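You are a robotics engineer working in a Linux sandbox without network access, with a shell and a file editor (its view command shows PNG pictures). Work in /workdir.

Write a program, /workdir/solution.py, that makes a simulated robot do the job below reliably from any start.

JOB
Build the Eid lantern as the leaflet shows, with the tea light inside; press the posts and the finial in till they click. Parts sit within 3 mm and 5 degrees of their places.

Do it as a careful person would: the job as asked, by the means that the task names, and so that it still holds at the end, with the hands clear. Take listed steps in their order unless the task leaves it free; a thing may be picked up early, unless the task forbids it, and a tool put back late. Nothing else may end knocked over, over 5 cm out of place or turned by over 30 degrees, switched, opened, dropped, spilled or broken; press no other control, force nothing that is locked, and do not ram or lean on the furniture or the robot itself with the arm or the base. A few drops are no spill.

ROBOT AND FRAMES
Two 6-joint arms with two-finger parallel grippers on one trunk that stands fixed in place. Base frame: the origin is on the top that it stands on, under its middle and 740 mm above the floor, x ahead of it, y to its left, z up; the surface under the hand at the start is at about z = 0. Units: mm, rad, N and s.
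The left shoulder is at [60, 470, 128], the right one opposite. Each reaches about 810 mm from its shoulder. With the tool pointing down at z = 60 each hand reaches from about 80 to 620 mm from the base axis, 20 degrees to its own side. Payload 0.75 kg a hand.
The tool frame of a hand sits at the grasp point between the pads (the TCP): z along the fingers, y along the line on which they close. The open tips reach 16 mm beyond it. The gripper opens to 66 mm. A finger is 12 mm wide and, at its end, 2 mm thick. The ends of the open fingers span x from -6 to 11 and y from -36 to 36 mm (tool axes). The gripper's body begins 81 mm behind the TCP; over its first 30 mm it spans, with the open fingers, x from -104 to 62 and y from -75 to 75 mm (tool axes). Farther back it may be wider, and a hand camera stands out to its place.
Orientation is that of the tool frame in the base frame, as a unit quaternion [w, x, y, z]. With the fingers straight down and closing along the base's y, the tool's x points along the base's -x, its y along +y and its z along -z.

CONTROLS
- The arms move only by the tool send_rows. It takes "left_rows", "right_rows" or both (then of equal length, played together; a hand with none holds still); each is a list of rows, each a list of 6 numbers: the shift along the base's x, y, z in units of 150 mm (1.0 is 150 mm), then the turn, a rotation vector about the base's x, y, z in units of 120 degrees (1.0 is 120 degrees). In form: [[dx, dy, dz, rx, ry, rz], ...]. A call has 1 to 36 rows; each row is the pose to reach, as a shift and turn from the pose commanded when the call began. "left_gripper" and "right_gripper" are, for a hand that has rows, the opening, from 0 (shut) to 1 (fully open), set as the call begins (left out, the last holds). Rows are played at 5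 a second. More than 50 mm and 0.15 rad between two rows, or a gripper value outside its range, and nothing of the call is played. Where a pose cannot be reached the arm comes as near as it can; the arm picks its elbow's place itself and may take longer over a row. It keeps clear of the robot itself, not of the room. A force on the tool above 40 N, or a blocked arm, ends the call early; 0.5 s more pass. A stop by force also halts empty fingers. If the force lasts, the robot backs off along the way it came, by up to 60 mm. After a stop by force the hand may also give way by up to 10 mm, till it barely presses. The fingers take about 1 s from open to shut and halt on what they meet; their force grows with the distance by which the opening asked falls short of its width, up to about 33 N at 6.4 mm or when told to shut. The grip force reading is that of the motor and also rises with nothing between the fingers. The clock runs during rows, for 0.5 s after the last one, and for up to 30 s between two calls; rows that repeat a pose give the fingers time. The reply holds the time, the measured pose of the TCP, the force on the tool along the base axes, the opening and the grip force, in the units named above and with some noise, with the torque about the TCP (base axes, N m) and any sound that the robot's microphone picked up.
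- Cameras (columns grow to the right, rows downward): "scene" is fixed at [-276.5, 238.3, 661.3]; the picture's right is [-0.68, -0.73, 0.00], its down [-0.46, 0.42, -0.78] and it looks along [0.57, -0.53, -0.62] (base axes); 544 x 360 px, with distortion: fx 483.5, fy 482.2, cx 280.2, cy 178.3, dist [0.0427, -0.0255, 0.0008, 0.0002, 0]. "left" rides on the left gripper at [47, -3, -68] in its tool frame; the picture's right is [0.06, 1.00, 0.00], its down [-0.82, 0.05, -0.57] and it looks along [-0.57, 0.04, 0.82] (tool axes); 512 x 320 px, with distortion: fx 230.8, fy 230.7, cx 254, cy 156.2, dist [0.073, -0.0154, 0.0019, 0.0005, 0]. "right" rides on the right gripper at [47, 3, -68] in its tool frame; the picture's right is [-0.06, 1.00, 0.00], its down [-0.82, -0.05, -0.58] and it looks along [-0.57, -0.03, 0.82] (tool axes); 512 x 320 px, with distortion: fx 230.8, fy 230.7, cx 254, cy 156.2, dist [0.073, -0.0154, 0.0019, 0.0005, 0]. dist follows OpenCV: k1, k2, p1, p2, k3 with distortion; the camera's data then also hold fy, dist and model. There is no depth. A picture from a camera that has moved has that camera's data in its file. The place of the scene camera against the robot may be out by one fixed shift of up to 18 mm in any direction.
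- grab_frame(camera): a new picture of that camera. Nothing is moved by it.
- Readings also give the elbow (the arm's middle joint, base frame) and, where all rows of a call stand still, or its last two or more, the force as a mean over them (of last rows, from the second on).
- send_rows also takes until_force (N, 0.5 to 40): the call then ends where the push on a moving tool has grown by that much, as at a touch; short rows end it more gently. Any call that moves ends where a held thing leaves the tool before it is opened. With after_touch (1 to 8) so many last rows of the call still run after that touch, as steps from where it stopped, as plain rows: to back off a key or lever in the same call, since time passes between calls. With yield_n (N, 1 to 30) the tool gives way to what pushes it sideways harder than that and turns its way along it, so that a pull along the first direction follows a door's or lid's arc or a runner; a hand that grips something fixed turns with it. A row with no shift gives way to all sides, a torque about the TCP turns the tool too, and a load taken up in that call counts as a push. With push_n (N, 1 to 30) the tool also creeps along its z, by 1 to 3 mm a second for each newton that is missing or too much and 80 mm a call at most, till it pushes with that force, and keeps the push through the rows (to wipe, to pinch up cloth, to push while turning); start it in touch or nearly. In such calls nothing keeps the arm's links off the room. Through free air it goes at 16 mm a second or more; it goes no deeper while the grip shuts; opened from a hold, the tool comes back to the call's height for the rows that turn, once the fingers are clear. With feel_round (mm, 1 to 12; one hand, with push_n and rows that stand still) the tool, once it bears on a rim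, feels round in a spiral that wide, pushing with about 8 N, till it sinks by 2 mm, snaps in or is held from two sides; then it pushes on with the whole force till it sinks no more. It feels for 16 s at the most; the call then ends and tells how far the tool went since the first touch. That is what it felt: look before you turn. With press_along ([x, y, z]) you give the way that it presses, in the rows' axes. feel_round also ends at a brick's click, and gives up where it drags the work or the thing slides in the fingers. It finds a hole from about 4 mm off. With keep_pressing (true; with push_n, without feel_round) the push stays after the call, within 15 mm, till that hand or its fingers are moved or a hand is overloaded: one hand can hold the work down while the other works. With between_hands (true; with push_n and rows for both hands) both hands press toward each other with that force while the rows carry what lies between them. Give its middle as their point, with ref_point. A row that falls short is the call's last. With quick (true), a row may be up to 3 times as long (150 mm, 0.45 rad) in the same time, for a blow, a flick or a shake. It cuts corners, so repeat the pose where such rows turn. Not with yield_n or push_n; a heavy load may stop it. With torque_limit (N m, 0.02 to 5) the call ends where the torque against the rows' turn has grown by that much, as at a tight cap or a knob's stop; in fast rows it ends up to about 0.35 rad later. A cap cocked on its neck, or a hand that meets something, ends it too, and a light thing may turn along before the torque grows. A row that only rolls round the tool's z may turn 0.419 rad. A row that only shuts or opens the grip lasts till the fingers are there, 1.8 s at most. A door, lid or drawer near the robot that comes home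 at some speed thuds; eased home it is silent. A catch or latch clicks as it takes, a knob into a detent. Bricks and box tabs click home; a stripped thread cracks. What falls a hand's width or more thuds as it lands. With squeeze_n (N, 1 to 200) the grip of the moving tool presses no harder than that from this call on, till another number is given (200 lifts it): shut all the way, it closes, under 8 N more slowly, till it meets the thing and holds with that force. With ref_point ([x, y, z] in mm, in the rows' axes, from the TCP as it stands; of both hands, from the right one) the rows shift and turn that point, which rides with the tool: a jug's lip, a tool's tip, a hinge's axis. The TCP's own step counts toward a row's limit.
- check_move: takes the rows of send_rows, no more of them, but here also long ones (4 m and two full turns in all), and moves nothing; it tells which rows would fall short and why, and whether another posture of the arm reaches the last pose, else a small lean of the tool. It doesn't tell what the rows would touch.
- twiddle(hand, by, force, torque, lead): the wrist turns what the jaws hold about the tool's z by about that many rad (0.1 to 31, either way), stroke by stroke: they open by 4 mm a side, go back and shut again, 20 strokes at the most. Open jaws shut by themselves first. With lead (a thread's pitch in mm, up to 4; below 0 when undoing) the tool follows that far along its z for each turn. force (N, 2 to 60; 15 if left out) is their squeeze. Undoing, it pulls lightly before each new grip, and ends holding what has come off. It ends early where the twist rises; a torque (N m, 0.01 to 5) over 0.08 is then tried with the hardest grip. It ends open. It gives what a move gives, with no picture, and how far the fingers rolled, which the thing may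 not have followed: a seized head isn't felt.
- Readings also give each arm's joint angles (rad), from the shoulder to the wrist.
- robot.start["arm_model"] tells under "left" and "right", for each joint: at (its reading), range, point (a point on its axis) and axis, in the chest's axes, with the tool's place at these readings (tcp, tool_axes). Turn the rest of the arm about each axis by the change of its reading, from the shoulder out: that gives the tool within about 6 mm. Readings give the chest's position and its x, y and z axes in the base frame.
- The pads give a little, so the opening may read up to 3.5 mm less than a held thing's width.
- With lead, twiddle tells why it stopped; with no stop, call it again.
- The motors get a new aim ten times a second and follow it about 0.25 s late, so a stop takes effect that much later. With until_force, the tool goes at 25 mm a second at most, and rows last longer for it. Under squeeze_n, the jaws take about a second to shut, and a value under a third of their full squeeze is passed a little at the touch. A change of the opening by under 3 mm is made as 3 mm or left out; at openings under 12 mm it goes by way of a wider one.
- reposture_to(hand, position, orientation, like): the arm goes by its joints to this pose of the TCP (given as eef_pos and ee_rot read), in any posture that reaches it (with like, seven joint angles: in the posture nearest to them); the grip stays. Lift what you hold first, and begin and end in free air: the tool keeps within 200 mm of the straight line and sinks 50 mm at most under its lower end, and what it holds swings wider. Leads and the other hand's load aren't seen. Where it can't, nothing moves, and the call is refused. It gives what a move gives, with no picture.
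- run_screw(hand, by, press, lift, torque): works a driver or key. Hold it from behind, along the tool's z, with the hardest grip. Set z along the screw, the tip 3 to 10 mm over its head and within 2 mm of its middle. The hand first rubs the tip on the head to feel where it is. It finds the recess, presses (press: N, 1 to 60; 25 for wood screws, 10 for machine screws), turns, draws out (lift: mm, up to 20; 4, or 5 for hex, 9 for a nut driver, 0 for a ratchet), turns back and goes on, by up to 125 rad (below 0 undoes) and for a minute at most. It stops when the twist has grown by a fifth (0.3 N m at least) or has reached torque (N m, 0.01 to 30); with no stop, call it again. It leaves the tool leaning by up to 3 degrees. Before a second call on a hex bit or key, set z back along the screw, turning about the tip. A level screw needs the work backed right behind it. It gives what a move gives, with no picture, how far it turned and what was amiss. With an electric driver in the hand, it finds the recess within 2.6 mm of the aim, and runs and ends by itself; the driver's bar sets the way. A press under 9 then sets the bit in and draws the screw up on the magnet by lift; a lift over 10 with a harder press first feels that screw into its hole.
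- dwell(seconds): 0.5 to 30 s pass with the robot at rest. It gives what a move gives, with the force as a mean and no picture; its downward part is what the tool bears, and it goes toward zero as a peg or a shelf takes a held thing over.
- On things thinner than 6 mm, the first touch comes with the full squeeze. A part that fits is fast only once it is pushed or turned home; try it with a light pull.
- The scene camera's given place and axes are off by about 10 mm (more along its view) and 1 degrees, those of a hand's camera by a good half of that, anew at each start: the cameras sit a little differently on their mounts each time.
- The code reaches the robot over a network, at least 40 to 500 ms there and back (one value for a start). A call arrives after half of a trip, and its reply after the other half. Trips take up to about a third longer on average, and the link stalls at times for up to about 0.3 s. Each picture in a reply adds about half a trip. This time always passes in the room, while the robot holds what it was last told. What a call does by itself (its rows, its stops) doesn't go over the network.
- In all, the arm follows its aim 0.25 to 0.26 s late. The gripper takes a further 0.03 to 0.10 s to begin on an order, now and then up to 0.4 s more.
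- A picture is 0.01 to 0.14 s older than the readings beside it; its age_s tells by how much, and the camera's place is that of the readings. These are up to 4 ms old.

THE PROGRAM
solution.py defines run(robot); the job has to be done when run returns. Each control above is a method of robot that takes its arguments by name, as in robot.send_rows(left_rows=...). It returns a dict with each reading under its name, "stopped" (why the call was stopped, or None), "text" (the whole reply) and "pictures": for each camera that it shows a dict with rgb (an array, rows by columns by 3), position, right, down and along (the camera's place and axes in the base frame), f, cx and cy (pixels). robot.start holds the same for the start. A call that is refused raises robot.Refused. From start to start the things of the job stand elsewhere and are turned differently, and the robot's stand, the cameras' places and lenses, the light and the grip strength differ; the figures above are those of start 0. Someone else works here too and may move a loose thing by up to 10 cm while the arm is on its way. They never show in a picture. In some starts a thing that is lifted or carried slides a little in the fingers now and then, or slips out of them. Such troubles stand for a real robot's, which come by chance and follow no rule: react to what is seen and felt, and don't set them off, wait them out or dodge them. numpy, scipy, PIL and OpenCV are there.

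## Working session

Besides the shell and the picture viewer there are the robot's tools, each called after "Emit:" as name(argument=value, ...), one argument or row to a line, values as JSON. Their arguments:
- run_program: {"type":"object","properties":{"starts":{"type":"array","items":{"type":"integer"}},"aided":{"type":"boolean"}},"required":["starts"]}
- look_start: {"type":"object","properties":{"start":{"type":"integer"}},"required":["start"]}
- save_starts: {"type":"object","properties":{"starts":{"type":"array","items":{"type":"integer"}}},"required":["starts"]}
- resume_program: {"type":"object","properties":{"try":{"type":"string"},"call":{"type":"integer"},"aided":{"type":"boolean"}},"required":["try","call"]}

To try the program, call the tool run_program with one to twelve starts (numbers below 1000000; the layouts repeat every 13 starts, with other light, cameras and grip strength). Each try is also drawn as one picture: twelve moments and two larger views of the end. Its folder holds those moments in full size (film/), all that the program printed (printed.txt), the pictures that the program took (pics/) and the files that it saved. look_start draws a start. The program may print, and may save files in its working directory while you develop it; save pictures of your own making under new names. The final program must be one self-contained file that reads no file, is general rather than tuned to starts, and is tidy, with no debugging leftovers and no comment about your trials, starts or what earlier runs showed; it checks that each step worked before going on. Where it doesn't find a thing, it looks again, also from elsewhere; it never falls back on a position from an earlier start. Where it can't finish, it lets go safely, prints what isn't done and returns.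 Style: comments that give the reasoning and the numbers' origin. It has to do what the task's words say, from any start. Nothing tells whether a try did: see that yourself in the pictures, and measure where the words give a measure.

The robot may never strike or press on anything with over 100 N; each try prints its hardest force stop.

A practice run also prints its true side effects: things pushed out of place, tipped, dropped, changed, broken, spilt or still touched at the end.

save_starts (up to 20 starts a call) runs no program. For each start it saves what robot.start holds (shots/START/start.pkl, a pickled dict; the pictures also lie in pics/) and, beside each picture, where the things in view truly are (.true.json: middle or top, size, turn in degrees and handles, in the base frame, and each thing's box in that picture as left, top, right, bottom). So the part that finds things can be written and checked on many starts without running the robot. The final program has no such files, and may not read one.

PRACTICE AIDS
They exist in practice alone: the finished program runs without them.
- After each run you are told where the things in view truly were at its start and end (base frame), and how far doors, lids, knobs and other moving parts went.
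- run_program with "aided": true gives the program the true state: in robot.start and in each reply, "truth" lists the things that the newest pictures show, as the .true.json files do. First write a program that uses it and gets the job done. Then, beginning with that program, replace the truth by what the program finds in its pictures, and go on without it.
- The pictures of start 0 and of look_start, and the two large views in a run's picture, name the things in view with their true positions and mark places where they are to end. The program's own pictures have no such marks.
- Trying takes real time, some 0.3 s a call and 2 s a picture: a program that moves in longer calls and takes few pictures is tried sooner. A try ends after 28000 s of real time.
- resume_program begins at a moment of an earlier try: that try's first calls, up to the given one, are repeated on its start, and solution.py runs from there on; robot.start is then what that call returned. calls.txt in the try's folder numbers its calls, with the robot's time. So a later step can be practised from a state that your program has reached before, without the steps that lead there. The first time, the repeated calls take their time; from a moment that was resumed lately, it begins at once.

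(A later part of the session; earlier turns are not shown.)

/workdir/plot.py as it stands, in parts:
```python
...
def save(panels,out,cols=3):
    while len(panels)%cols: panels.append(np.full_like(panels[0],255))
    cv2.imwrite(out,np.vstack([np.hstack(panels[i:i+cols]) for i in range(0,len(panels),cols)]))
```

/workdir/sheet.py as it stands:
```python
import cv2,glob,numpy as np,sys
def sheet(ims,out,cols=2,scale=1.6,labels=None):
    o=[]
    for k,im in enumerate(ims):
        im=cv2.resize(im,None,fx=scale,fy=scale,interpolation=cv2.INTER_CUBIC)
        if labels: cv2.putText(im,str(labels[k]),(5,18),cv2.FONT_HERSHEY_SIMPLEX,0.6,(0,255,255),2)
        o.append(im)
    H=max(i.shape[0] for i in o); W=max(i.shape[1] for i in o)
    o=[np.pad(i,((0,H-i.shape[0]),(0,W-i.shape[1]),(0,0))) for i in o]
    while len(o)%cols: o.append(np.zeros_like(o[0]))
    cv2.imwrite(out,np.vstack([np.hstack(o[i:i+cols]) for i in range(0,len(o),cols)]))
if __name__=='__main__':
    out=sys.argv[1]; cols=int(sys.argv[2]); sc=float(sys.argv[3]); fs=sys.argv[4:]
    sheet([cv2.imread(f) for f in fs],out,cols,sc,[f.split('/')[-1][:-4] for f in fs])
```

Emit:
run_program(
  starts=[4001,4002,4003,4004,4005,4006,4007,4008,4009,4010,4011,4012],
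  aided=false,
)

```text
start 4001: the program ran to its end; ended at 565 s after 372 calls; force stops 0; side effects: none; picture: runs/074_start4001/film.png
truly, at the start (base frame, mm): lantern base middle [386.0, -207.0, 11.0], turned 75.0 degrees; green lantern panel middle [336.0, 7.0, 57.0], turned -86.0 degrees; purple lantern panel middle [302.0, 5.0, 57.0], turned -86.0 degrees; purple lantern panel middle [234.0, -1.0, 57.0], turned -86.0 degrees; green lantern panel middle [268.0, 2.0, 57.0], turned -86.0 degrees; battery tea light middle [245.0, -347.0, 26.0], turned -134.0 degrees; lantern roof middle [190.0, -162.0, 31.0], turned 107.0 degrees; lantern post middle [126.0, 19.0, 65.0], turned -86.0 degrees; lantern post middle [131.0, -37.0, 65.0], turned -86.0 degrees; lantern post middle [181.0, 23.0, 65.0], turned -86.0 degrees; lantern post middle [186.0, -33.0, 65.0], turned -86.0 degrees; crescent finial middle [424.0, -365.0, 9.0], turned -32.0 degrees; lantern parts rack middle [223.0, -2.0, 11.0], turned -86.0 degrees; lantern parts board middle [285.0, -377.0, 10.0], turned -88.0 degrees; lantern leaflet middle [571.0, -110.0, 133.0], turned -90.0 degrees; green t-shirt middle [254.0, 258.0, 23.0], its own corners (two of the hem, then the upper outer ends) [[165.0, 238.0, 2.0], [235.0, 179.0, 15.0], [309.0, 170.0, 11.0], [219.0, 359.0, 1.0]], the middle of its top edge [361.0, 225.0, 14.0], 24% lying open
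truly, at the end (base frame, mm): lantern base middle [378.0, -211.0, 11.0], turned 75.0 degrees; green lantern panel middle [419.0, -222.0, 67.0], turned -105.0 degrees; green lantern panel middle [338.0, -200.0, 67.0], turned -105.0 degrees; lantern roof middle [379.0, -211.0, 142.0], turned 75.0 degrees; lantern post middle [327.0, -240.0, 62.0], turned -104.0 degrees; lantern post middle [349.0, -159.0, 62.0], turned -105.0 degrees; crescent finial middle [379.0, -211.0, 186.0], turned 75.0 degrees; green t-shirt middle [254.0, 258.0, 23.0], its own corners (two of the hem, then the upper outer ends) [[165.0, 238.0, 2.0], [235.0, 179.0, 15.0], [309.0, 170.0, 11.0], [219.0, 359.0, 1.0]], the middle of its top edge [361.0, 225.0, 14.0], 24% lying open; lantern parts rack middle [223.0, -1.0, 11.0], turned -86.0 degrees; lantern leaflet middle [571.0, -110.0, 133.0], turned -90.0 degrees; lantern parts board middle [285.0, -377.0, 10.0], turned -88.0 degrees
The lantern is built.

start 4002: the program ran to its end; ended at 679 s after 396 calls; force stops 0; side effects: none; picture: runs/074_start4002/film.png
truly, at the start (base frame, mm): lantern base middle [402.0, -250.0, 11.0], turned -7.0 degrees; green lantern panel middle [416.0, -57.0, 57.0], turned -91.0 degrees; purple lantern panel middle [382.0, -57.0, 57.0], turned -91.0 degrees; purple lantern panel middle [314.0, -56.0, 57.0], turned -91.0 degrees; green lantern panel middle [348.0, -56.0, 57.0], turned -91.0 degrees; battery tea light middle [409.0, -365.0, 26.0], turned -110.0 degrees; lantern roof middle [167.0, -213.0, 31.0], turned -14.0 degrees; lantern post middle [208.0, -27.0, 65.0], turned -91.0 degrees; lantern post middle [208.0, -83.0, 65.0], turned -91.0 degrees; lantern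 post middle [263.0, -27.0, 65.0], turned -91.0 degrees; lantern post middle [263.0, -83.0, 65.0], turned -91.0 degrees; crescent finial middle [373.0, -458.0, 17.0], turned 154.0 degrees; green t-shirt middle [304.0, 208.0, 23.0], its own corners (two of the hem, then the upper outer ends) [[215.0, 188.0, 2.0], [285.0, 129.0, 15.0], [359.0, 120.0, 11.0], [269.0, 309.0, 1.0]], the middle of its top edge [411.0, 175.0, 14.0], 24% lying open; lantern parts board middle [308.0, -423.0, 10.0], turned -94.0 degrees; lantern leaflet middle [604.0, -239.0, 133.0], turned -90.0 degrees; lantern parts rack middle [303.0, -56.0, 11.0], turned -91.0 degrees
truly, at the end (base frame, mm): lantern base middle [395.0, -257.0, 11.0], turned -7.0 degrees; green lantern panel middle [400.0, -215.0, 67.0], turned 173.0 degrees; purple lantern panel middle [353.0, -251.0, 67.0], turned -97.0 degrees; lantern roof middle [395.0, -257.0, 142.0], turned -96.0 degrees; lantern post middle [348.0, -293.0, 62.0], turned 173.0 degrees; lantern post middle [358.0, -210.0, 62.0], turned -98.0 degrees; lantern post middle [441.0, -220.0, 62.0], turned 173.0 degrees; crescent finial middle [395.0, -257.0, 186.0], turned -6.0 degrees; green t-shirt middle [304.0, 208.0, 23.0], its own corners (two of the hem, then the upper outer ends) [[215.0, 188.0, 2.0], [285.0, 129.0, 15.0], [359.0, 120.0, 11.0], [269.0, 309.0, 1.0]], the middle of its top edge [411.0, 175.0, 14.0], 24% lying open; lantern leaflet middle [604.0, -239.0, 133.0], turned -90.0 degrees; lantern parts rack middle [302.0, -57.0, 11.0], turned -91.0 degrees; lantern parts board middle [309.0, -423.0, 10.0], turned -94.0 degrees
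The lantern is built.

start 4003: the program ran to its end; ended at 698 s after 434 calls; force stops 0; side effects: none; picture: runs/074_start4003/film.png
truly, at the start (base frame, mm): lantern base middle [284.0, -191.0, 11.0], turned 174.0 degrees; green lantern panel middle [417.0, -26.0, 57.0], turned -101.0 degrees; purple lantern panel middle [384.0, -19.0, 57.0], turned -101.0 degrees; purple lantern panel middle [317.0, -6.0, 57.0], turned -101.0 degrees; green lantern panel middle [350.0, -12.0, 57.0], turned -101.0 degrees; battery tea light middle [93.0, -231.0, 18.0], turned -60.0 degrees; lantern roof middle [327.0, -416.0, 39.0], turned -116.0 degrees; lantern post middle [219.0, 42.0, 65.0], turned -101.0 degrees; lantern post middle [208.0, -13.0, 65.0], turned -101.0 degrees; lantern post middle [273.0, 31.0, 65.0], turned -101.0 degrees; lantern post middle [262.0, -23.0, 65.0], turned -101.0 degrees; crescent finial middle [392.0, -231.0, 9.0], turned 143.0 degrees; green t-shirt middle [254.0, 258.0, 23.0], its own corners (two of the hem, then the upper outer ends) [[165.0, 238.0, 2.0], [235.0, 179.0, 15.0], [309.0, 170.0, 11.0], [219.0, 359.0, 1.0]], the middle of its top edge [361.0, 225.0, 14.0], 24% lying open; lantern parts board middle [311.0, -391.0, 10.0], turned -88.0 degrees; lantern leaflet middle [569.0, -170.0, 133.0], turned -90.0 degrees
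truly, at the end (base frame, mm): lantern base middle [281.0, -193.0, 11.0], turned 175.0 degrees; purple lantern panel middle [285.0, -150.0, 67.0], turned 175.0 degrees; green lantern panel middle [239.0, -188.0, 67.0], turned -94.0 degrees; lantern roof middle [281.0, -193.0, 142.0], turned -5.0 degrees; lantern post middle [235.0, -231.0, 62.0], turned -95.0 degrees; lantern post middle [242.0, -147.0, 62.0], turned -95.0 degrees; lantern post middle [326.0, -154.0, 62.0], turned -95.0 degrees; crescent finial middle [281.0, -192.0, 186.0], turned -95.0 degrees; green t-shirt middle [254.0, 258.0, 23.0], its own corners (two of the hem, then the upper outer ends) [[165.0, 238.0, 2.0], [235.0, 179.0, 15.0], [309.0, 170.0, 11.0], [219.0, 359.0, 1.0]], the middle of its top edge [361.0, 225.0, 14.0], 24% lying open; lantern parts rack middle [307.0, -4.0, 11.0], turned -101.0 degrees; lantern parts board middle [311.0, -391.0, 10.0], turned -88.0 degrees; lantern leaflet middle [569.0, -170.0, 133.0], turned -90.0 degrees
The lantern is built.

start 4004: the program ran to its end; ended at 849 s after 540 calls; force stops 0; side effects: none; picture: runs/074_start4004/film.png
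truly, at the start (base frame, mm): lantern base middle [360.0, -145.0, 11.0], turned -20.0 degrees; green lantern panel middle [330.0, 8.0, 57.0], turned -94.0 degrees; purple lantern panel middle [296.0, 11.0, 57.0], turned -94.0 degrees; purple lantern panel middle [228.0, 16.0, 57.0], turned -94.0 degrees; green lantern panel middle [262.0, 14.0, 57.0], turned -94.0 degrees; battery tea light middle [132.0, -168.0, 18.0], turned -154.0 degrees; lantern roof middle [305.0, -445.0, 37.0], turned -145.0 degrees; lantern post middle [125.0, 53.0, 65.0], turned -94.0 degrees; lantern post middle [121.0, -3.0, 65.0], turned -94.0 degrees; lantern post middle [180.0, 48.0, 65.0], turned -94.0 degrees; lantern post middle [176.0, -8.0, 65.0], turned -94.0 degrees; crescent finial middle [378.0, -265.0, 9.0], turned 87.0 degrees; lantern parts rack middle [218.0, 17.0, 11.0], turned -94.0 degrees; green t-shirt middle [254.0, 258.0, 23.0], its own corners (two of the hem, then the upper outer ends) [[165.0, 238.0, 2.0], [235.0, 179.0, 15.0], [309.0, 170.0, 11.0], [219.0, 359.0, 1.0]], the middle of its top edge [361.0, 225.0, 14.0], 24% lying open; lantern leaflet middle [569.0, -170.0, 133.0], turned -90.0 degrees; lantern parts board middle [282.0, -347.0, 10.0], turned -95.0 degrees
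truly, at the end (base frame, mm): lantern base middle [356.0, -152.0, 11.0], turned -23.0 degrees; green lantern panel middle [395.0, -169.0, 67.0], turned -114.0 degrees; purple lantern panel middle [340.0, -191.0, 67.0], turned 157.0 degrees; purple lantern panel middle [373.0, -114.0, 67.0], turned 157.0 degrees; green lantern panel middle [317.0, -136.0, 67.0], turned -114.0 degrees; lantern roof middle [355.0, -153.0, 142.0], turned -113.0 degrees; lantern post middle [301.0, -175.0, 62.0], turned -114.0 degrees; lantern post middle [334.0, -97.0, 62.0], turned -113.0 degrees; lantern post middle [411.0, -130.0, 62.0], turned -23.0 degrees; crescent finial middle [355.0, -153.0, 186.0], turned 67.0 degrees; green t-shirt middle [254.0, 258.0, 23.0], its own corners (two of the hem, then the upper outer ends) [[165.0, 238.0, 2.0], [235.0, 179.0, 15.0], [309.0, 170.0, 11.0], [219.0, 359.0, 1.0]], the middle of its top edge [361.0, 225.0, 14.0], 24% lying open; lantern parts rack middle [217.0, 16.0, 11.0], turned -95.0 degrees; lantern leaflet middle [569.0, -170.0, 133.0], turned -90.0 degrees; lantern parts board middle [284.0, -345.0, 10.0], turned -94.0 degrees
The lantern is built.

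start 4005: the program ran to its end; ended at 567 s after 385 calls; force stops 0; side effects: none; picture: runs/074_start4005/film.png
truly, at the start (base frame, mm): lantern base middle [344.0, -171.0, 11.0], turned -43.0 degrees; green lantern panel middle [431.0, 12.0, 57.0], turned -87.0 degrees; purple lantern panel middle [397.0, 10.0, 57.0], turned -87.0 degrees; purple lantern panel middle [329.0, 5.0, 57.0], turned -87.0 degrees; green lantern panel middle [363.0, 7.0, 57.0], turned -87.0 degrees; battery tea light middle [475.0, -136.0, 18.0], turned -58.0 degrees; lantern roof middle [409.0, -403.0, 37.0], turned -2.0 degrees; lantern post middle [222.0, 27.0, 65.0], turned -87.0 degrees; lantern post middle [225.0, -29.0, 65.0], turned -87.0 degrees; lantern post middle [277.0, 30.0, 65.0], turned -87.0 degrees; lantern post middle [280.0, -26.0, 65.0], turned -87.0 degrees; crescent finial middle [302.0, -471.0, 17.0], turned 158.0 degrees; lantern parts rack middle [318.0, 5.0, 11.0], turned -87.0 degrees; green t-shirt middle [304.0, 208.0, 23.0], its own corners (two of the hem, then the upper outer ends) [[215.0, 188.0, 2.0], [285.0, 129.0, 15.0], [359.0, 120.0, 11.0], [269.0, 309.0, 1.0]], the middle of its top edge [411.0, 175.0, 14.0], 24% lying open; lantern parts board middle [288.0, -455.0, 10.0], turned -88.0 degrees; lantern leaflet middle [618.0, -236.0, 133.0], turned -90.0 degrees
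truly, at the end (base frame, mm): lantern base middle [340.0, -178.0, 11.0], turned -43.0 degrees; green lantern panel middle [370.0, -207.0, 67.0], turned -133.0 degrees; purple lantern panel middle [312.0, -209.0, 67.0], turned 137.0 degrees; purple lantern panel middle [368.0, -148.0, 67.0], turned 137.0 degrees; green lantern panel middle [310.0, -149.0, 67.0], turned -133.0 degrees; battery tea light middle [340.0, -179.0, 36.0], turned 1.0 degrees; lantern roof middle [340.0, -179.0, 142.0], turned 47.0 degrees; lantern post middle [281.0, -180.0, 62.0], turned -133.0 degrees; lantern post middle [338.0, -119.0, 62.0], turned -133.0 degrees; lantern post middle [342.0, -237.0, 62.0], turned -133.0 degrees; lantern post middle [399.0, -176.0, 62.0], turned -133.0 degrees; crescent finial middle [340.0, -179.0, 186.0], turned 47.0 degrees; lantern leaflet middle [618.0, -236.0, 133.0], turned -90.0 degrees; green t-shirt middle [304.0, 208.0, 23.0], its own corners (two of the hem, then the upper outer ends) [[215.0, 188.0, 2.0], [285.0, 129.0, 15.0], [359.0, 120.0, 11.0], [269.0, 309.0, 1.0]], the middle of its top edge [411.0, 175.0, 14.0], 24% lying open; lantern parts board middle [289.0, -455.0, 10.0], turned -88.0 degrees; lantern parts rack middle [318.0, 4.0, 11.0], turned -86.0 degrees
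The lantern is built.

start 4006: the program ran to its end; ended at 609 s after 410 calls; force stops 0; side effects: none; picture: runs/074_start4006/film.png
truly, at the start (base frame, mm): lantern base middle [330.0, -213.0, 11.0], turned 171.0 degrees; green lantern panel middle [420.0, 38.0, 57.0], turned -67.0 degrees; purple lantern panel middle [389.0, 25.0, 57.0], turned -67.0 degrees; purple lantern panel middle [326.0, -2.0, 57.0], turned -67.0 degrees; green lantern panel middle [357.0, 11.0, 57.0], turned -67.0 degrees; battery tea light middle [229.0, -354.0, 26.0], turned -151.0 degrees; lantern roof middle [423.0, -448.0, 39.0], turned 1.0 degrees; lantern post middle [218.0, -18.0, 65.0], turned -67.0 degrees; lantern post middle [240.0, -69.0, 65.0], turned -67.0 degrees; lantern post middle [269.0, 4.0, 65.0], turned -67.0 degrees; lantern post middle [291.0, -48.0, 65.0], turned -67.0 degrees; crescent finial middle [151.0, -272.0, 9.0], turned 148.0 degrees; lantern parts board middle [322.0, -439.0, 10.0], turned -98.0 degrees; green t-shirt middle [304.0, 208.0, 23.0], its own corners (two of the hem, then the upper outer ends) [[215.0, 188.0, 2.0], [285.0, 129.0, 15.0], [359.0, 120.0, 11.0], [269.0, 309.0, 1.0]], the middle of its top edge [411.0, 175.0, 14.0], 24% lying open; lantern leaflet middle [619.0, -220.0, 133.0], turned -90.0 degrees
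truly, at the end (base frame, mm): lantern base middle [328.0, -218.0, 11.0], turned 171.0 degrees; purple lantern panel middle [335.0, -176.0, 67.0], turned 171.0 degrees; green lantern panel middle [287.0, -211.0, 67.0], turned -99.0 degrees; lantern roof middle [329.0, -218.0, 142.0], turned 81.0 degrees; lantern post middle [280.0, -253.0, 62.0], turned -10.0 degrees; lantern post middle [293.0, -170.0, 62.0], turned -10.0 degrees; lantern post middle [376.0, -183.0, 62.0], turned -9.0 degrees; crescent finial middle [329.0, -217.0, 186.0], turned -100.0 degrees; green t-shirt middle [304.0, 208.0, 23.0], its own corners (two of the hem, then the upper outer ends) [[215.0, 188.0, 2.0], [285.0, 129.0, 15.0], [359.0, 120.0, 11.0], [269.0, 309.0, 1.0]], the middle of its top edge [411.0, 175.0, 14.0], 24% lying open; lantern parts rack middle [317.0, -7.0, 11.0], turned -67.0 degrees; lantern parts board middle [322.0, -439.0, 10.0], turned -98.0 degrees
The lantern is built.

start 4007: the program ran to its end; ended at 630 s after 409 calls; force stops 0; side effects: none; picture: runs/074_start4007/film.png
truly, at the start (base frame, mm): lantern base middle [425.0, -204.0, 11.0], turned 83.0 degrees; green lantern panel middle [356.0, 36.0, 57.0], turned -66.0 degrees; purple lantern panel middle [325.0, 22.0, 57.0], turned -66.0 degrees; purple lantern panel middle [263.0, -6.0, 57.0], turned -66.0 degrees; green lantern panel middle [294.0, 8.0, 57.0], turned -66.0 degrees; battery tea light middle [200.0, -520.0, 18.0], turned -153.0 degrees; lantern roof middle [191.0, -316.0, 37.0], turned -117.0 degrees; lantern post middle [155.0, -24.0, 65.0], turned -66.0 degrees; lantern post middle [178.0, -75.0, 65.0], turned -66.0 degrees; lantern post middle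 [205.0, -1.0, 65.0], turned -66.0 degrees; lantern post middle [228.0, -52.0, 65.0], turned -66.0 degrees; crescent finial middle [311.0, -223.0, 9.0], turned -28.0 degrees; lantern parts board middle [289.0, -397.0, 10.0], turned -93.0 degrees; lantern leaflet middle [619.0, -220.0, 133.0], turned -90.0 degrees; green t-shirt middle [304.0, 208.0, 23.0], its own corners (two of the hem, then the upper outer ends) [[215.0, 188.0, 2.0], [285.0, 129.0, 15.0], [359.0, 120.0, 11.0], [269.0, 309.0, 1.0]], the middle of its top edge [411.0, 175.0, 14.0], 24% lying open; lantern parts rack middle [253.0, -10.0, 11.0], turned -66.0 degrees
truly, at the end (base frame, mm): lantern base middle [419.0, -203.0, 11.0], turned 85.0 degrees; green lantern panel middle [423.0, -161.0, 67.0], turned 175.0 degrees; purple lantern panel middle [377.0, -199.0, 67.0], turned -95.0 degrees; lantern roof middle [418.0, -203.0, 142.0], turned 175.0 degrees; lantern post middle [374.0, -241.0, 62.0], turned 175.0 degrees; lantern post middle [381.0, -157.0, 62.0], turned -94.0 degrees; lantern post middle [465.0, -164.0, 62.0], turned -95.0 degrees; crescent finial middle [419.0, -203.0, 186.0], turned 175.0 degrees; green t-shirt middle [304.0, 208.0, 23.0], its own corners (two of the hem, then the upper outer ends) [[215.0, 188.0, 2.0], [285.0, 129.0, 15.0], [359.0, 120.0, 11.0], [269.0, 309.0, 1.0]], the middle of its top edge [411.0, 175.0, 14.0], 24% lying open; lantern leaflet middle [619.0, -220.0, 133.0], turned -90.0 degrees; lantern parts board middle [289.0, -397.0, 10.0], turned -93.0 degrees
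The lantern is built.

start 4008: the program ran to its end; ended at 622 s after 424 calls; force stops 0; side effects: none; picture: runs/074_start4008/film.png
truly, at the start (base frame, mm): lantern base middle [281.0, -191.0, 11.0], turned 177.0 degrees; green lantern panel middle [462.0, -46.0, 57.0], turned -96.0 degrees; purple lantern panel middle [428.0, -43.0, 57.0], turned -96.0 degrees; purple lantern panel middle [360.0, -36.0, 57.0], turned -96.0 degrees; green lantern panel middle [394.0, -40.0, 57.0], turned -96.0 degrees; battery tea light middle [349.0, -537.0, 18.0], turned -109.0 degrees; lantern roof middle [376.0, -325.0, 39.0], turned -88.0 degrees; lantern post middle [258.0, 2.0, 65.0], turned -96.0 degrees; lantern post middle [252.0, -54.0, 65.0], turned -96.0 degrees; lantern post middle [312.0, -4.0, 65.0], turned -96.0 degrees; lantern post middle [307.0, -59.0, 65.0], turned -96.0 degrees; crescent finial middle [203.0, -482.0, 9.0], turned 40.0 degrees; lantern parts board middle [325.0, -405.0, 10.0], turned -90.0 degrees; lantern leaflet middle [612.0, -211.0, 133.0], turned -92.0 degrees; green t-shirt middle [304.0, 208.0, 23.0], its own corners (two of the hem, then the upper outer ends) [[215.0, 188.0, 2.0], [285.0, 129.0, 15.0], [359.0, 120.0, 11.0], [269.0, 309.0, 1.0]], the middle of its top edge [411.0, 175.0, 14.0], 24% lying open; lantern parts rack middle [349.0, -35.0, 11.0], turned -96.0 degrees
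truly, at the end (base frame, mm): lantern base middle [275.0, -200.0, 11.0], turned 178.0 degrees; purple lantern panel middle [277.0, -158.0, 67.0], turned 178.0 degrees; green lantern panel middle [233.0, -199.0, 67.0], turned -91.0 degrees; lantern roof middle [274.0, -200.0, 142.0], turned -92.0 degrees; lantern post middle [232.0, -240.0, 62.0], turned -92.0 degrees; lantern post middle [235.0, -156.0, 62.0], turned -92.0 degrees; lantern post middle [319.0, -159.0, 62.0], turned -92.0 degrees; crescent finial middle [274.0, -200.0, 186.0], turned -92.0 degrees; green t-shirt middle [304.0, 208.0, 23.0], its own corners (two of the hem, then the upper outer ends) [[215.0, 188.0, 2.0], [285.0, 129.0, 15.0], [359.0, 120.0, 11.0], [269.0, 309.0, 1.0]], the middle of its top edge [411.0, 175.0, 14.0], 24% lying open; lantern parts rack middle [349.0, -36.0, 11.0], turned -95.0 degrees; lantern parts board middle [325.0, -405.0, 10.0], turned -90.0 degrees
The lantern is built.

start 4009: the program ran to its end; ended at 642 s after 535 calls; force stops 0; side effects: none; picture: runs/074_start4009/film.png
truly, at the start (base frame, mm): lantern base middle [274.0, -146.0, 11.0], turned 178.0 degrees; green lantern panel middle [318.0, 32.0, 57.0], turned -89.0 degrees; purple lantern panel middle [284.0, 31.0, 57.0], turned -89.0 degrees; purple lantern panel middle [216.0, 31.0, 57.0], turned -89.0 degrees; green lantern panel middle [250.0, 31.0, 57.0], turned -89.0 degrees; battery tea light middle [409.0, -84.0, 18.0], turned -82.0 degrees; lantern roof middle [350.0, -438.0, 37.0], turned -121.0 degrees; lantern post middle [110.0, 57.0, 65.0], turned -89.0 degrees; lantern post middle [111.0, 1.0, 65.0], turned -89.0 degrees; lantern post middle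 [165.0, 58.0, 65.0], turned -89.0 degrees; lantern post middle [166.0, 2.0, 65.0], turned -89.0 degrees; crescent finial middle [93.0, -329.0, 9.0], turned 139.0 degrees; lantern parts board middle [272.0, -367.0, 10.0], turned -68.0 degrees; green t-shirt middle [254.0, 258.0, 23.0], its own corners (two of the hem, then the upper outer ends) [[165.0, 238.0, 2.0], [235.0, 179.0, 15.0], [309.0, 170.0, 11.0], [219.0, 359.0, 1.0]], the middle of its top edge [361.0, 225.0, 14.0], 24% lying open; lantern leaflet middle [560.0, -200.0, 133.0], turned -92.0 degrees
truly, at the end (base frame, mm): lantern base middle [270.0, -153.0, 11.0], turned 176.0 degrees; purple lantern panel middle [273.0, -111.0, 67.0], turned 177.0 degrees; green lantern panel middle [229.0, -150.0, 67.0], turned -94.0 degrees; lantern roof middle [270.0, -154.0, 142.0], turned -4.0 degrees; lantern post middle [226.0, -192.0, 62.0], turned -94.0 degrees; lantern post middle [231.0, -108.0, 62.0], turned -94.0 degrees; lantern post middle [315.0, -114.0, 62.0], turned -94.0 degrees; crescent finial middle [270.0, -154.0, 186.0], turned -95.0 degrees; green t-shirt middle [254.0, 258.0, 23.0], its own corners (two of the hem, then the upper outer ends) [[165.0, 238.0, 2.0], [235.0, 179.0, 15.0], [309.0, 170.0, 11.0], [219.0, 359.0, 1.0]], the middle of its top edge [361.0, 225.0, 14.0], 24% lying open; lantern parts rack middle [205.0, 29.0, 11.0], turned -89.0 degrees; lantern parts board middle [272.0, -367.0, 10.0], turned -68.0 degrees
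The lantern is built.

start 4010: the program ran to its end; ended at 629 s after 439 calls; force stops 0; side effects: none; picture: runs/074_start4010/film.png
truly, at the start (base frame, mm): lantern base middle [338.0, -187.0, 11.0], turned -96.0 degrees; green lantern panel middle [402.0, 19.0, 57.0], turned -95.0 degrees; purple lantern panel middle [368.0, 22.0, 57.0], turned -95.0 degrees; purple lantern panel middle [300.0, 28.0, 57.0], turned -95.0 degrees; green lantern panel middle [334.0, 25.0, 57.0], turned -95.0 degrees; battery tea light middle [145.0, -158.0, 18.0], turned 165.0 degrees; lantern roof middle [319.0, -487.0, 37.0], turned -119.0 degrees; lantern post middle [198.0, 65.0, 65.0], turned -95.0 degrees; lantern post middle [193.0, 10.0, 65.0], turned -95.0 degrees; lantern post middle [252.0, 60.0, 65.0], turned -95.0 degrees; lantern post middle [247.0, 5.0, 65.0], turned -95.0 degrees; crescent finial middle [353.0, -373.0, 17.0], turned -174.0 degrees; lantern parts rack middle [290.0, 29.0, 11.0], turned -95.0 degrees; lantern parts board middle [280.0, -383.0, 10.0], turned -113.0 degrees; lantern leaflet middle [587.0, -236.0, 133.0], turned -90.0 degrees; green t-shirt middle [304.0, 258.0, 23.0], its own corners (two of the hem, then the upper outer ends) [[215.0, 238.0, 2.0], [285.0, 179.0, 15.0], [359.0, 170.0, 11.0], [269.0, 359.0, 1.0]], the middle of its top edge [411.0, 225.0, 14.0], 24% lying open
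truly, at the end (base frame, mm): lantern base middle [342.0, -190.0, 11.0], turned -95.0 degrees; green lantern panel middle [384.0, -194.0, 67.0], turned -95.0 degrees; purple lantern panel middle [338.0, -232.0, 67.0], turned 175.0 degrees; purple lantern panel middle [347.0, -148.0, 67.0], turned 175.0 degrees; green lantern panel middle [300.0, -186.0, 67.0], turned -95.0 degrees; lantern roof middle [342.0, -191.0, 142.0], turned -5.0 degrees; lantern post middle [297.0, -228.0, 62.0], turned -95.0 degrees; lantern post middle [304.0, -145.0, 62.0], turned -96.0 degrees; lantern post middle [380.0, -236.0, 62.0], turned 175.0 degrees; lantern post middle [388.0, -152.0, 62.0], turned -96.0 degrees; crescent finial middle [342.0, -191.0, 186.0], turned -95.0 degrees; green t-shirt middle [304.0, 258.0, 23.0], its own corners (two of the hem, then the upper outer ends) [[215.0, 238.0, 2.0], [285.0, 179.0, 15.0], [359.0, 170.0, 11.0], [269.0, 359.0, 1.0]], the middle of its top edge [411.0, 225.0, 14.0], 24% lying open; lantern parts rack middle [289.0, 27.0, 11.0], turned -95.0 degrees; lantern parts board middle [280.0, -382.0, 10.0], turned -113.0 degrees; lantern leaflet middle [587.0, -236.0, 133.0], turned -90.0 degrees
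The lantern is built.

start 4011: the program ran to its end; ended at 616 s after 424 calls; force stops 0; side effects: none; picture: runs/074_start4011/film.png
truly, at the start (base frame, mm): lantern base middle [372.0, -252.0, 11.0], turned 140.0 degrees; green lantern panel middle [381.0, -18.0, 57.0], turned -94.0 degrees; purple lantern panel middle [347.0, -16.0, 57.0], turned -94.0 degrees; purple lantern panel middle [279.0, -11.0, 57.0], turned -94.0 degrees; green lantern panel middle [313.0, -13.0, 57.0], turned -94.0 degrees; battery tea light middle [127.0, -339.0, 18.0], turned 2.0 degrees; lantern roof middle [384.0, -474.0, 39.0], turned 73.0 degrees; lantern post middle [175.0, 24.0, 65.0], turned -94.0 degrees; lantern post middle [172.0, -32.0, 65.0], turned -94.0 degrees; lantern post middle [230.0, 20.0, 65.0], turned -94.0 degrees; lantern post middle [226.0, -36.0, 65.0], turned -94.0 degrees; crescent finial middle [233.0, -281.0, 9.0], turned -175.0 degrees; lantern parts rack middle [268.0, -10.0, 11.0], turned -94.0 degrees; green t-shirt middle [304.0, 208.0, 23.0], its own corners (two of the hem, then the upper outer ends) [[215.0, 188.0, 2.0], [285.0, 129.0, 15.0], [359.0, 120.0, 11.0], [269.0, 309.0, 1.0]], the middle of its top edge [411.0, 175.0, 14.0], 24% lying open; lantern parts board middle [313.0, -444.0, 10.0], turned -92.0 degrees; lantern leaflet middle [584.0, -268.0, 133.0], turned -91.0 degrees
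truly, at the end (base frame, mm): lantern base middle [367.0, -257.0, 11.0], turned 140.0 degrees; green lantern panel middle [399.0, -283.0, 67.0], turned -130.0 degrees; purple lantern panel middle [340.0, -288.0, 67.0], turned 140.0 degrees; purple lantern panel middle [394.0, -224.0, 67.0], turned 140.0 degrees; green lantern panel middle [335.0, -229.0, 67.0], turned -130.0 degrees; lantern roof middle [367.0, -256.0, 142.0], turned 139.0 degrees; lantern post middle [307.0, -261.0, 62.0], turned -131.0 degrees; lantern post middle [362.0, -197.0, 62.0], turned -130.0 degrees; crescent finial middle [367.0, -256.0, 186.0], turned 49.0 degrees; green t-shirt middle [304.0, 208.0, 23.0], its own corners (two of the hem, then the upper outer ends) [[215.0, 188.0, 2.0], [285.0, 129.0, 15.0], [359.0, 120.0, 11.0], [269.0, 309.0, 1.0]], the middle of its top edge [411.0, 175.0, 14.0], 24% lying open; lantern parts rack middle [268.0, -11.0, 11.0], turned -94.0 degrees; lantern leaflet middle [584.0, -268.0, 133.0], turned -91.0 degrees; lantern parts board middle [313.0, -444.0, 10.0], turned -92.0 degrees
The lantern is built.

start 4012: the program ran to its end; ended at 762 s after 562 calls; force stops 0; side effects: none; picture: runs/074_start4012/film.png
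truly, at the start (base frame, mm): lantern base middle [281.0, -224.0, 11.0], turned -102.0 degrees; green lantern panel middle [381.0, -55.0, 57.0], turned -106.0 degrees; purple lantern panel middle [348.0, -45.0, 57.0], turned -106.0 degrees; purple lantern panel middle [283.0, -26.0, 57.0], turned -106.0 degrees; green lantern panel middle [316.0, -35.0, 57.0], turned -106.0 degrees; battery tea light middle [397.0, -202.0, 18.0], turned -54.0 degrees; lantern roof middle [386.0, -456.0, 37.0], turned 0.0 degrees; lantern post middle [190.0, 31.0, 65.0], turned -106.0 degrees; lantern post middle [174.0, -23.0, 65.0], turned -106.0 degrees; lantern post middle [242.0, 16.0, 65.0], turned -106.0 degrees; lantern post middle [226.0, -38.0, 65.0], turned -106.0 degrees; crescent finial middle [459.0, -276.0, 9.0], turned 101.0 degrees; lantern parts rack middle [273.0, -23.0, 11.0], turned -106.0 degrees; green t-shirt middle [304.0, 208.0, 23.0], its own corners (two of the hem, then the upper outer ends) [[215.0, 188.0, 2.0], [285.0, 129.0, 15.0], [359.0, 120.0, 11.0], [269.0, 309.0, 1.0]], the middle of its top edge [411.0, 175.0, 14.0], 24% lying open; lantern parts board middle [295.0, -395.0, 10.0], turned -96.0 degrees; lantern leaflet middle [605.0, -221.0, 133.0], turned -90.0 degrees
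truly, at the end (base frame, mm): lantern base middle [276.0, -226.0, 11.0], turned -101.0 degrees; green lantern panel middle [318.0, -234.0, 67.0], turned -101.0 degrees; purple lantern panel middle [269.0, -268.0, 67.0], turned 169.0 degrees; purple lantern panel middle [284.0, -185.0, 67.0], turned 169.0 degrees; green lantern panel middle [235.0, -218.0, 67.0], turned -101.0 degrees; lantern roof middle [277.0, -226.0, 142.0], turned 79.0 degrees; lantern post middle [227.0, -260.0, 62.0], turned -101.0 degrees; lantern post middle [243.0, -177.0, 62.0], turned -101.0 degrees; lantern post middle [310.0, -276.0, 62.0], turned -101.0 degrees; lantern post middle [325.0, -193.0, 62.0], turned -101.0 degrees; crescent finial middle [277.0, -225.0, 186.0], turned -101.0 degrees; green t-shirt middle [304.0, 208.0, 23.0], its own corners (two of the hem, then the upper outer ends) [[215.0, 188.0, 2.0], [285.0, 129.0, 15.0], [359.0, 120.0, 11.0], [269.0, 309.0, 1.0]], the middle of its top edge [411.0, 175.0, 14.0], 24% lying open; lantern parts rack middle [273.0, -22.0, 11.0], turned -106.0 degrees; lantern parts board middle [295.0, -395.0, 10.0], turned -96.0 degrees
The lantern is built.
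```

```bash
cd /workdir && ls runs/074_start4001 runs/074_start4001/film && head -5 runs/074_start4001/calls.txt | cut -c1-300; for d in runs/074_start*; do echo "$d: $(grep -ci 'thud' $d/calls.txt) thud, $(grep -ci 'pop' $d/calls.txt) pop, $(grep -ci 'left the\|slip\|leaves' $d/calls.txt) slip, $(grep -ci 'click\|snap' $d/calls.txt) click"; done
```

```text
runs/074_start4001:
calls.txt
film
film.png
pics
printed.txt
solution.py

runs/074_start4001/film:
00_0s.png
01_40s.png
02_67s.png
03_94s.png
04_118s.png
05_149s.png
06_192s.png
07_242s.png
08_301s.png
09_372s.png
10_467s.png
11_565s.png
1 3.4 s send_rows
2 5.3 s send_rows
3 6.1 s reposture_to
4 6.2 s grab_frame
5 8.7 s send_rows
runs/074_start4001: 0 thud, 0 pop, 0 slip, 0 click
runs/074_start4002: 0 thud, 0 pop, 0 slip, 0 click
runs/074_start4003: 0 thud, 0 pop, 0 slip, 0 click
runs/074_start4004: 0 thud, 0 pop, 0 slip, 0 click
runs/074_start4005: 0 thud, 0 pop, 0 slip, 0 click
runs/074_start4006: 0 thud, 0 pop, 0 slip, 0 click
runs/074_start4007: 0 thud, 0 pop, 0 slip, 0 click
runs/074_start4008: 0 thud, 0 pop, 0 slip, 0 click
runs/074_start4009: 0 thud, 0 pop, 0 slip, 0 click
runs/074_start4010: 0 thud, 0 pop, 0 slip, 0 click
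runs/074_start4011: 0 thud, 0 pop, 0 slip, 0 click
runs/074_start4012: 0 thud, 0 pop, 0 slip, 0 click
```

View /workdir/runs/074_start4004/film.png

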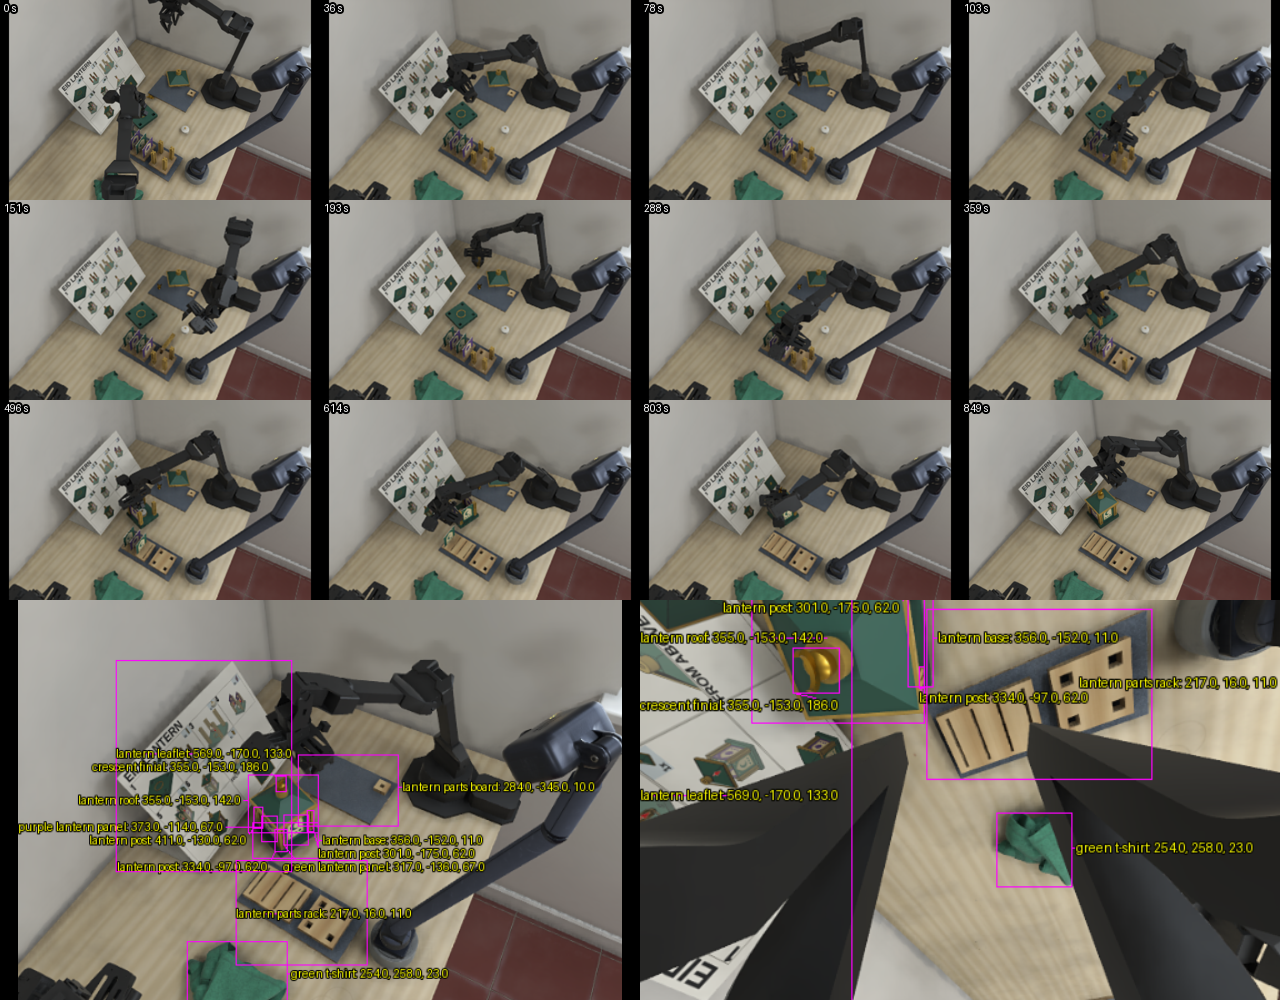

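```bash
cd /workdir && cat pix.py; for d in runs/074_start*; do echo "$d $(ls $d/pics/*.png | wc -l) pics; $(grep -vc 'send_rows\|grab_frame\|reposture_to\|check_move' $d/calls.txt) other; $(grep -c check_move $d/calls.txt) checks"; done; grep -hv 'send_rows$\|grab_frame$\|reposture_to$\|check_move$' runs/074_start*/calls.txt | head; ls runs/074_start4004/pics | head -5
```

```text
import glob,cv2,sys
from sheet import sheet
def pics(d):
    calls=[int(l.split()[0]) for l in open(d+'/calls.txt') if 'grab_frame' in l]
    P=sorted(glob.glob(d+'/pics/*_right.png'))[1:]
    return dict(zip(calls[-len(P):],P))
if __name__=='__main__':
    ims=[];lab=[]
    for a in sys.argv[1:]:
        r,lo,hi=a.split(':'); m=pics('runs/'+r)
        for c in m:
            if int(lo)<=c<=int(hi): ims.append(cv2.resize(cv2.imread(m[c]),None,fx=1.25,fy=1.25)); lab.append(c)
    sheet(ims,'/tmp/a.png',3,1,lab)
runs/074_start4001 74 pics; 0 other; 5 checks
runs/074_start4002 77 pics; 0 other; 0 checks
runs/074_start4003 81 pics; 0 other; 18 checks
runs/074_start4004 108 pics; 0 other; 19 checks
runs/074_start4005 78 pics; 0 other; 0 checks
runs/074_start4006 78 pics; 0 other; 9 checks
runs/074_start4007 78 pics; 0 other; 13 checks
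runs/074_start4008 81 pics; 0 other; 9 checks
runs/074_start4009 83 pics; 0 other; 125 checks
runs/074_start4010 84 pics; 0 other; 0 checks
runs/074_start4011 81 pics; 0 other; 16 checks
runs/074_start4012 101 pics; 0 other; 72 checks
000_left.json
000_left.png
000_right.json
000_right.png
000_scene.json
```

```bash
cd /workdir && python3 - <<'EOF'
from PIL import Image, ImageDraw
import glob
ims=[]
for d in sorted(glob.glob('runs/074_start*')):
    f=sorted(glob.glob(d+'/film/*.png'))[-1]
    im=Image.open(f).convert('RGB')
    ImageDraw.Draw(im).text((4,4),d[-4:],fill=(255,255,0))
    ims.append(im)
w,h=ims[0].size
print(w,h)
S=Image.new('RGB',(w*3,h*4))
for k,im in enumerate(ims): S.paste(im,((k%3)*w,(k//3)*h))
S.save('/tmp/ends.png')
EOF
```

```text
640 400
```

View /tmp/ends.png

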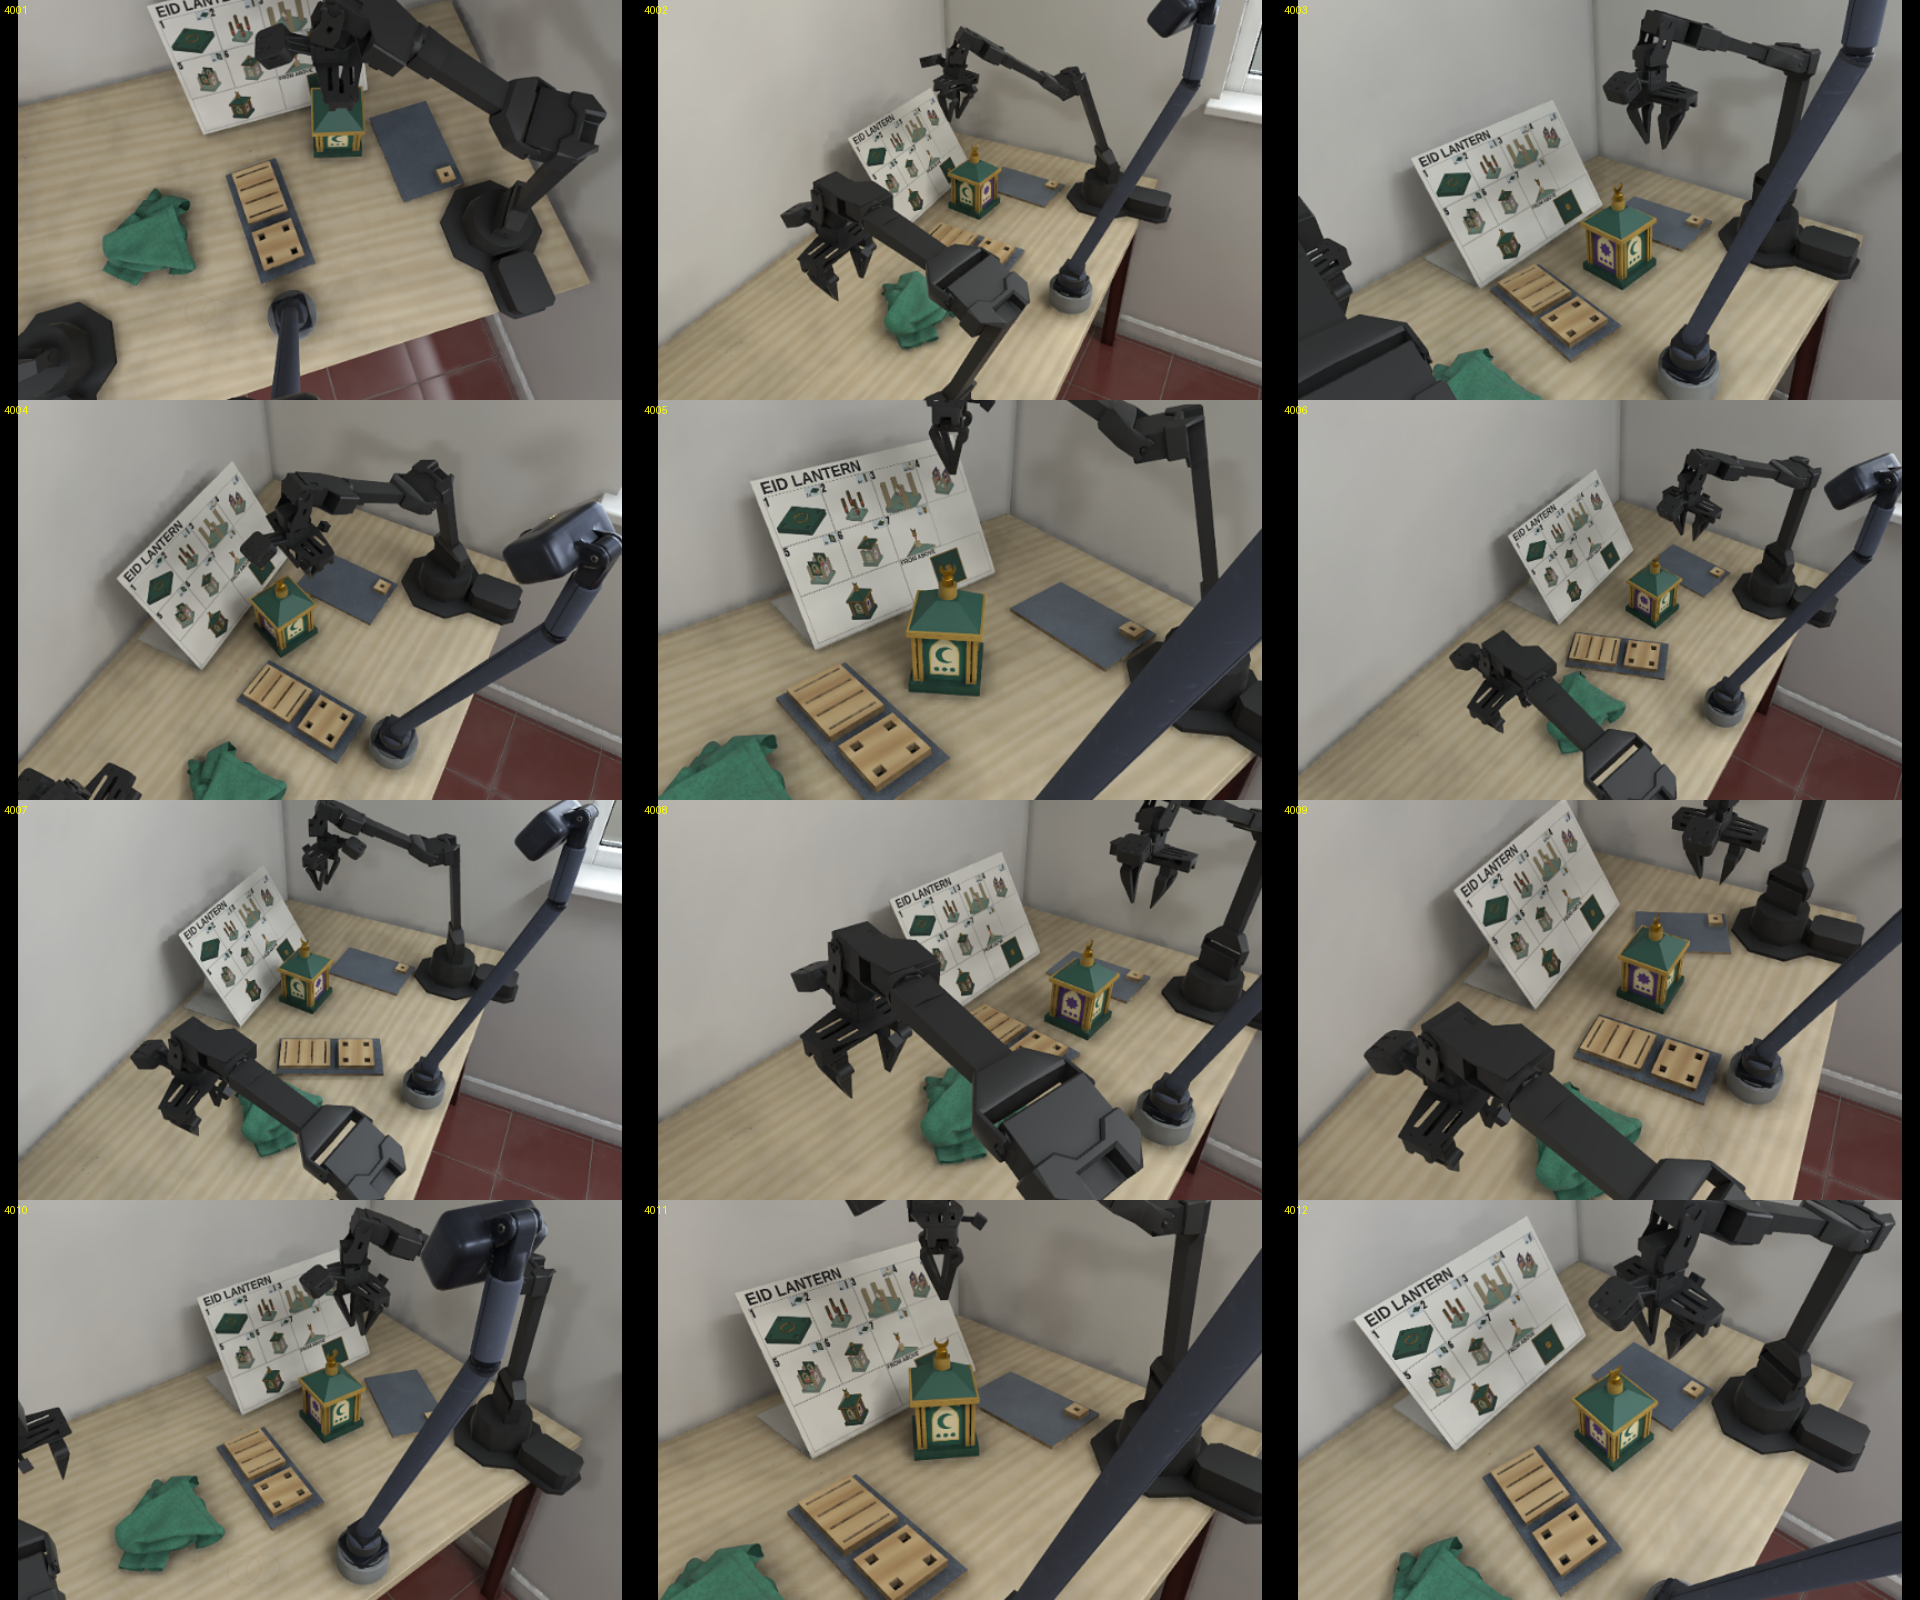

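```bash
cd /workdir && cat > /tmp/contact.py <<'EOF'
import sys,glob
from PIL import Image, ImageDraw
def contact(run,out,lo=0,hi=999,cols=9,s=0.42):
    P=sorted(glob.glob(f'/workdir/runs/{run}/pics/*_right.png'))[1:]
    T=[l.split()[1] for l in open(f'/workdir/runs/{run}/calls.txt') if 'grab_frame' in l]
    items=[(k,p) for k,p in enumerate(P) if lo<=k<=hi]
    w,h=int(512*s),int(320*s)
    S=Image.new('RGB',(w*cols,h*((len(items)+cols-1)//cols)))
    for n,(k,p) in enumerate(items):
        im=Image.open(p).convert('RGB').resize((w,h),Image.LANCZOS)
        ImageDraw.Draw(im).text((2,2),f'{k} {T[k]}s',fill=(255,0,0))
        S.paste(im,((n%cols)*w,(n//cols)*h))
    S.save(out)
if __name__=='__main__':
    a=sys.argv
    contact(a[1],a[2],*[int(x) for x in a[3:6]],*[float(x) for x in a[6:]])
EOF
python3 /tmp/contact.py 074_start4004 /tmp/c1.png; python3 /tmp/contact.py 074_start4012 /tmp/c2.png
```

```text
(no output)
```

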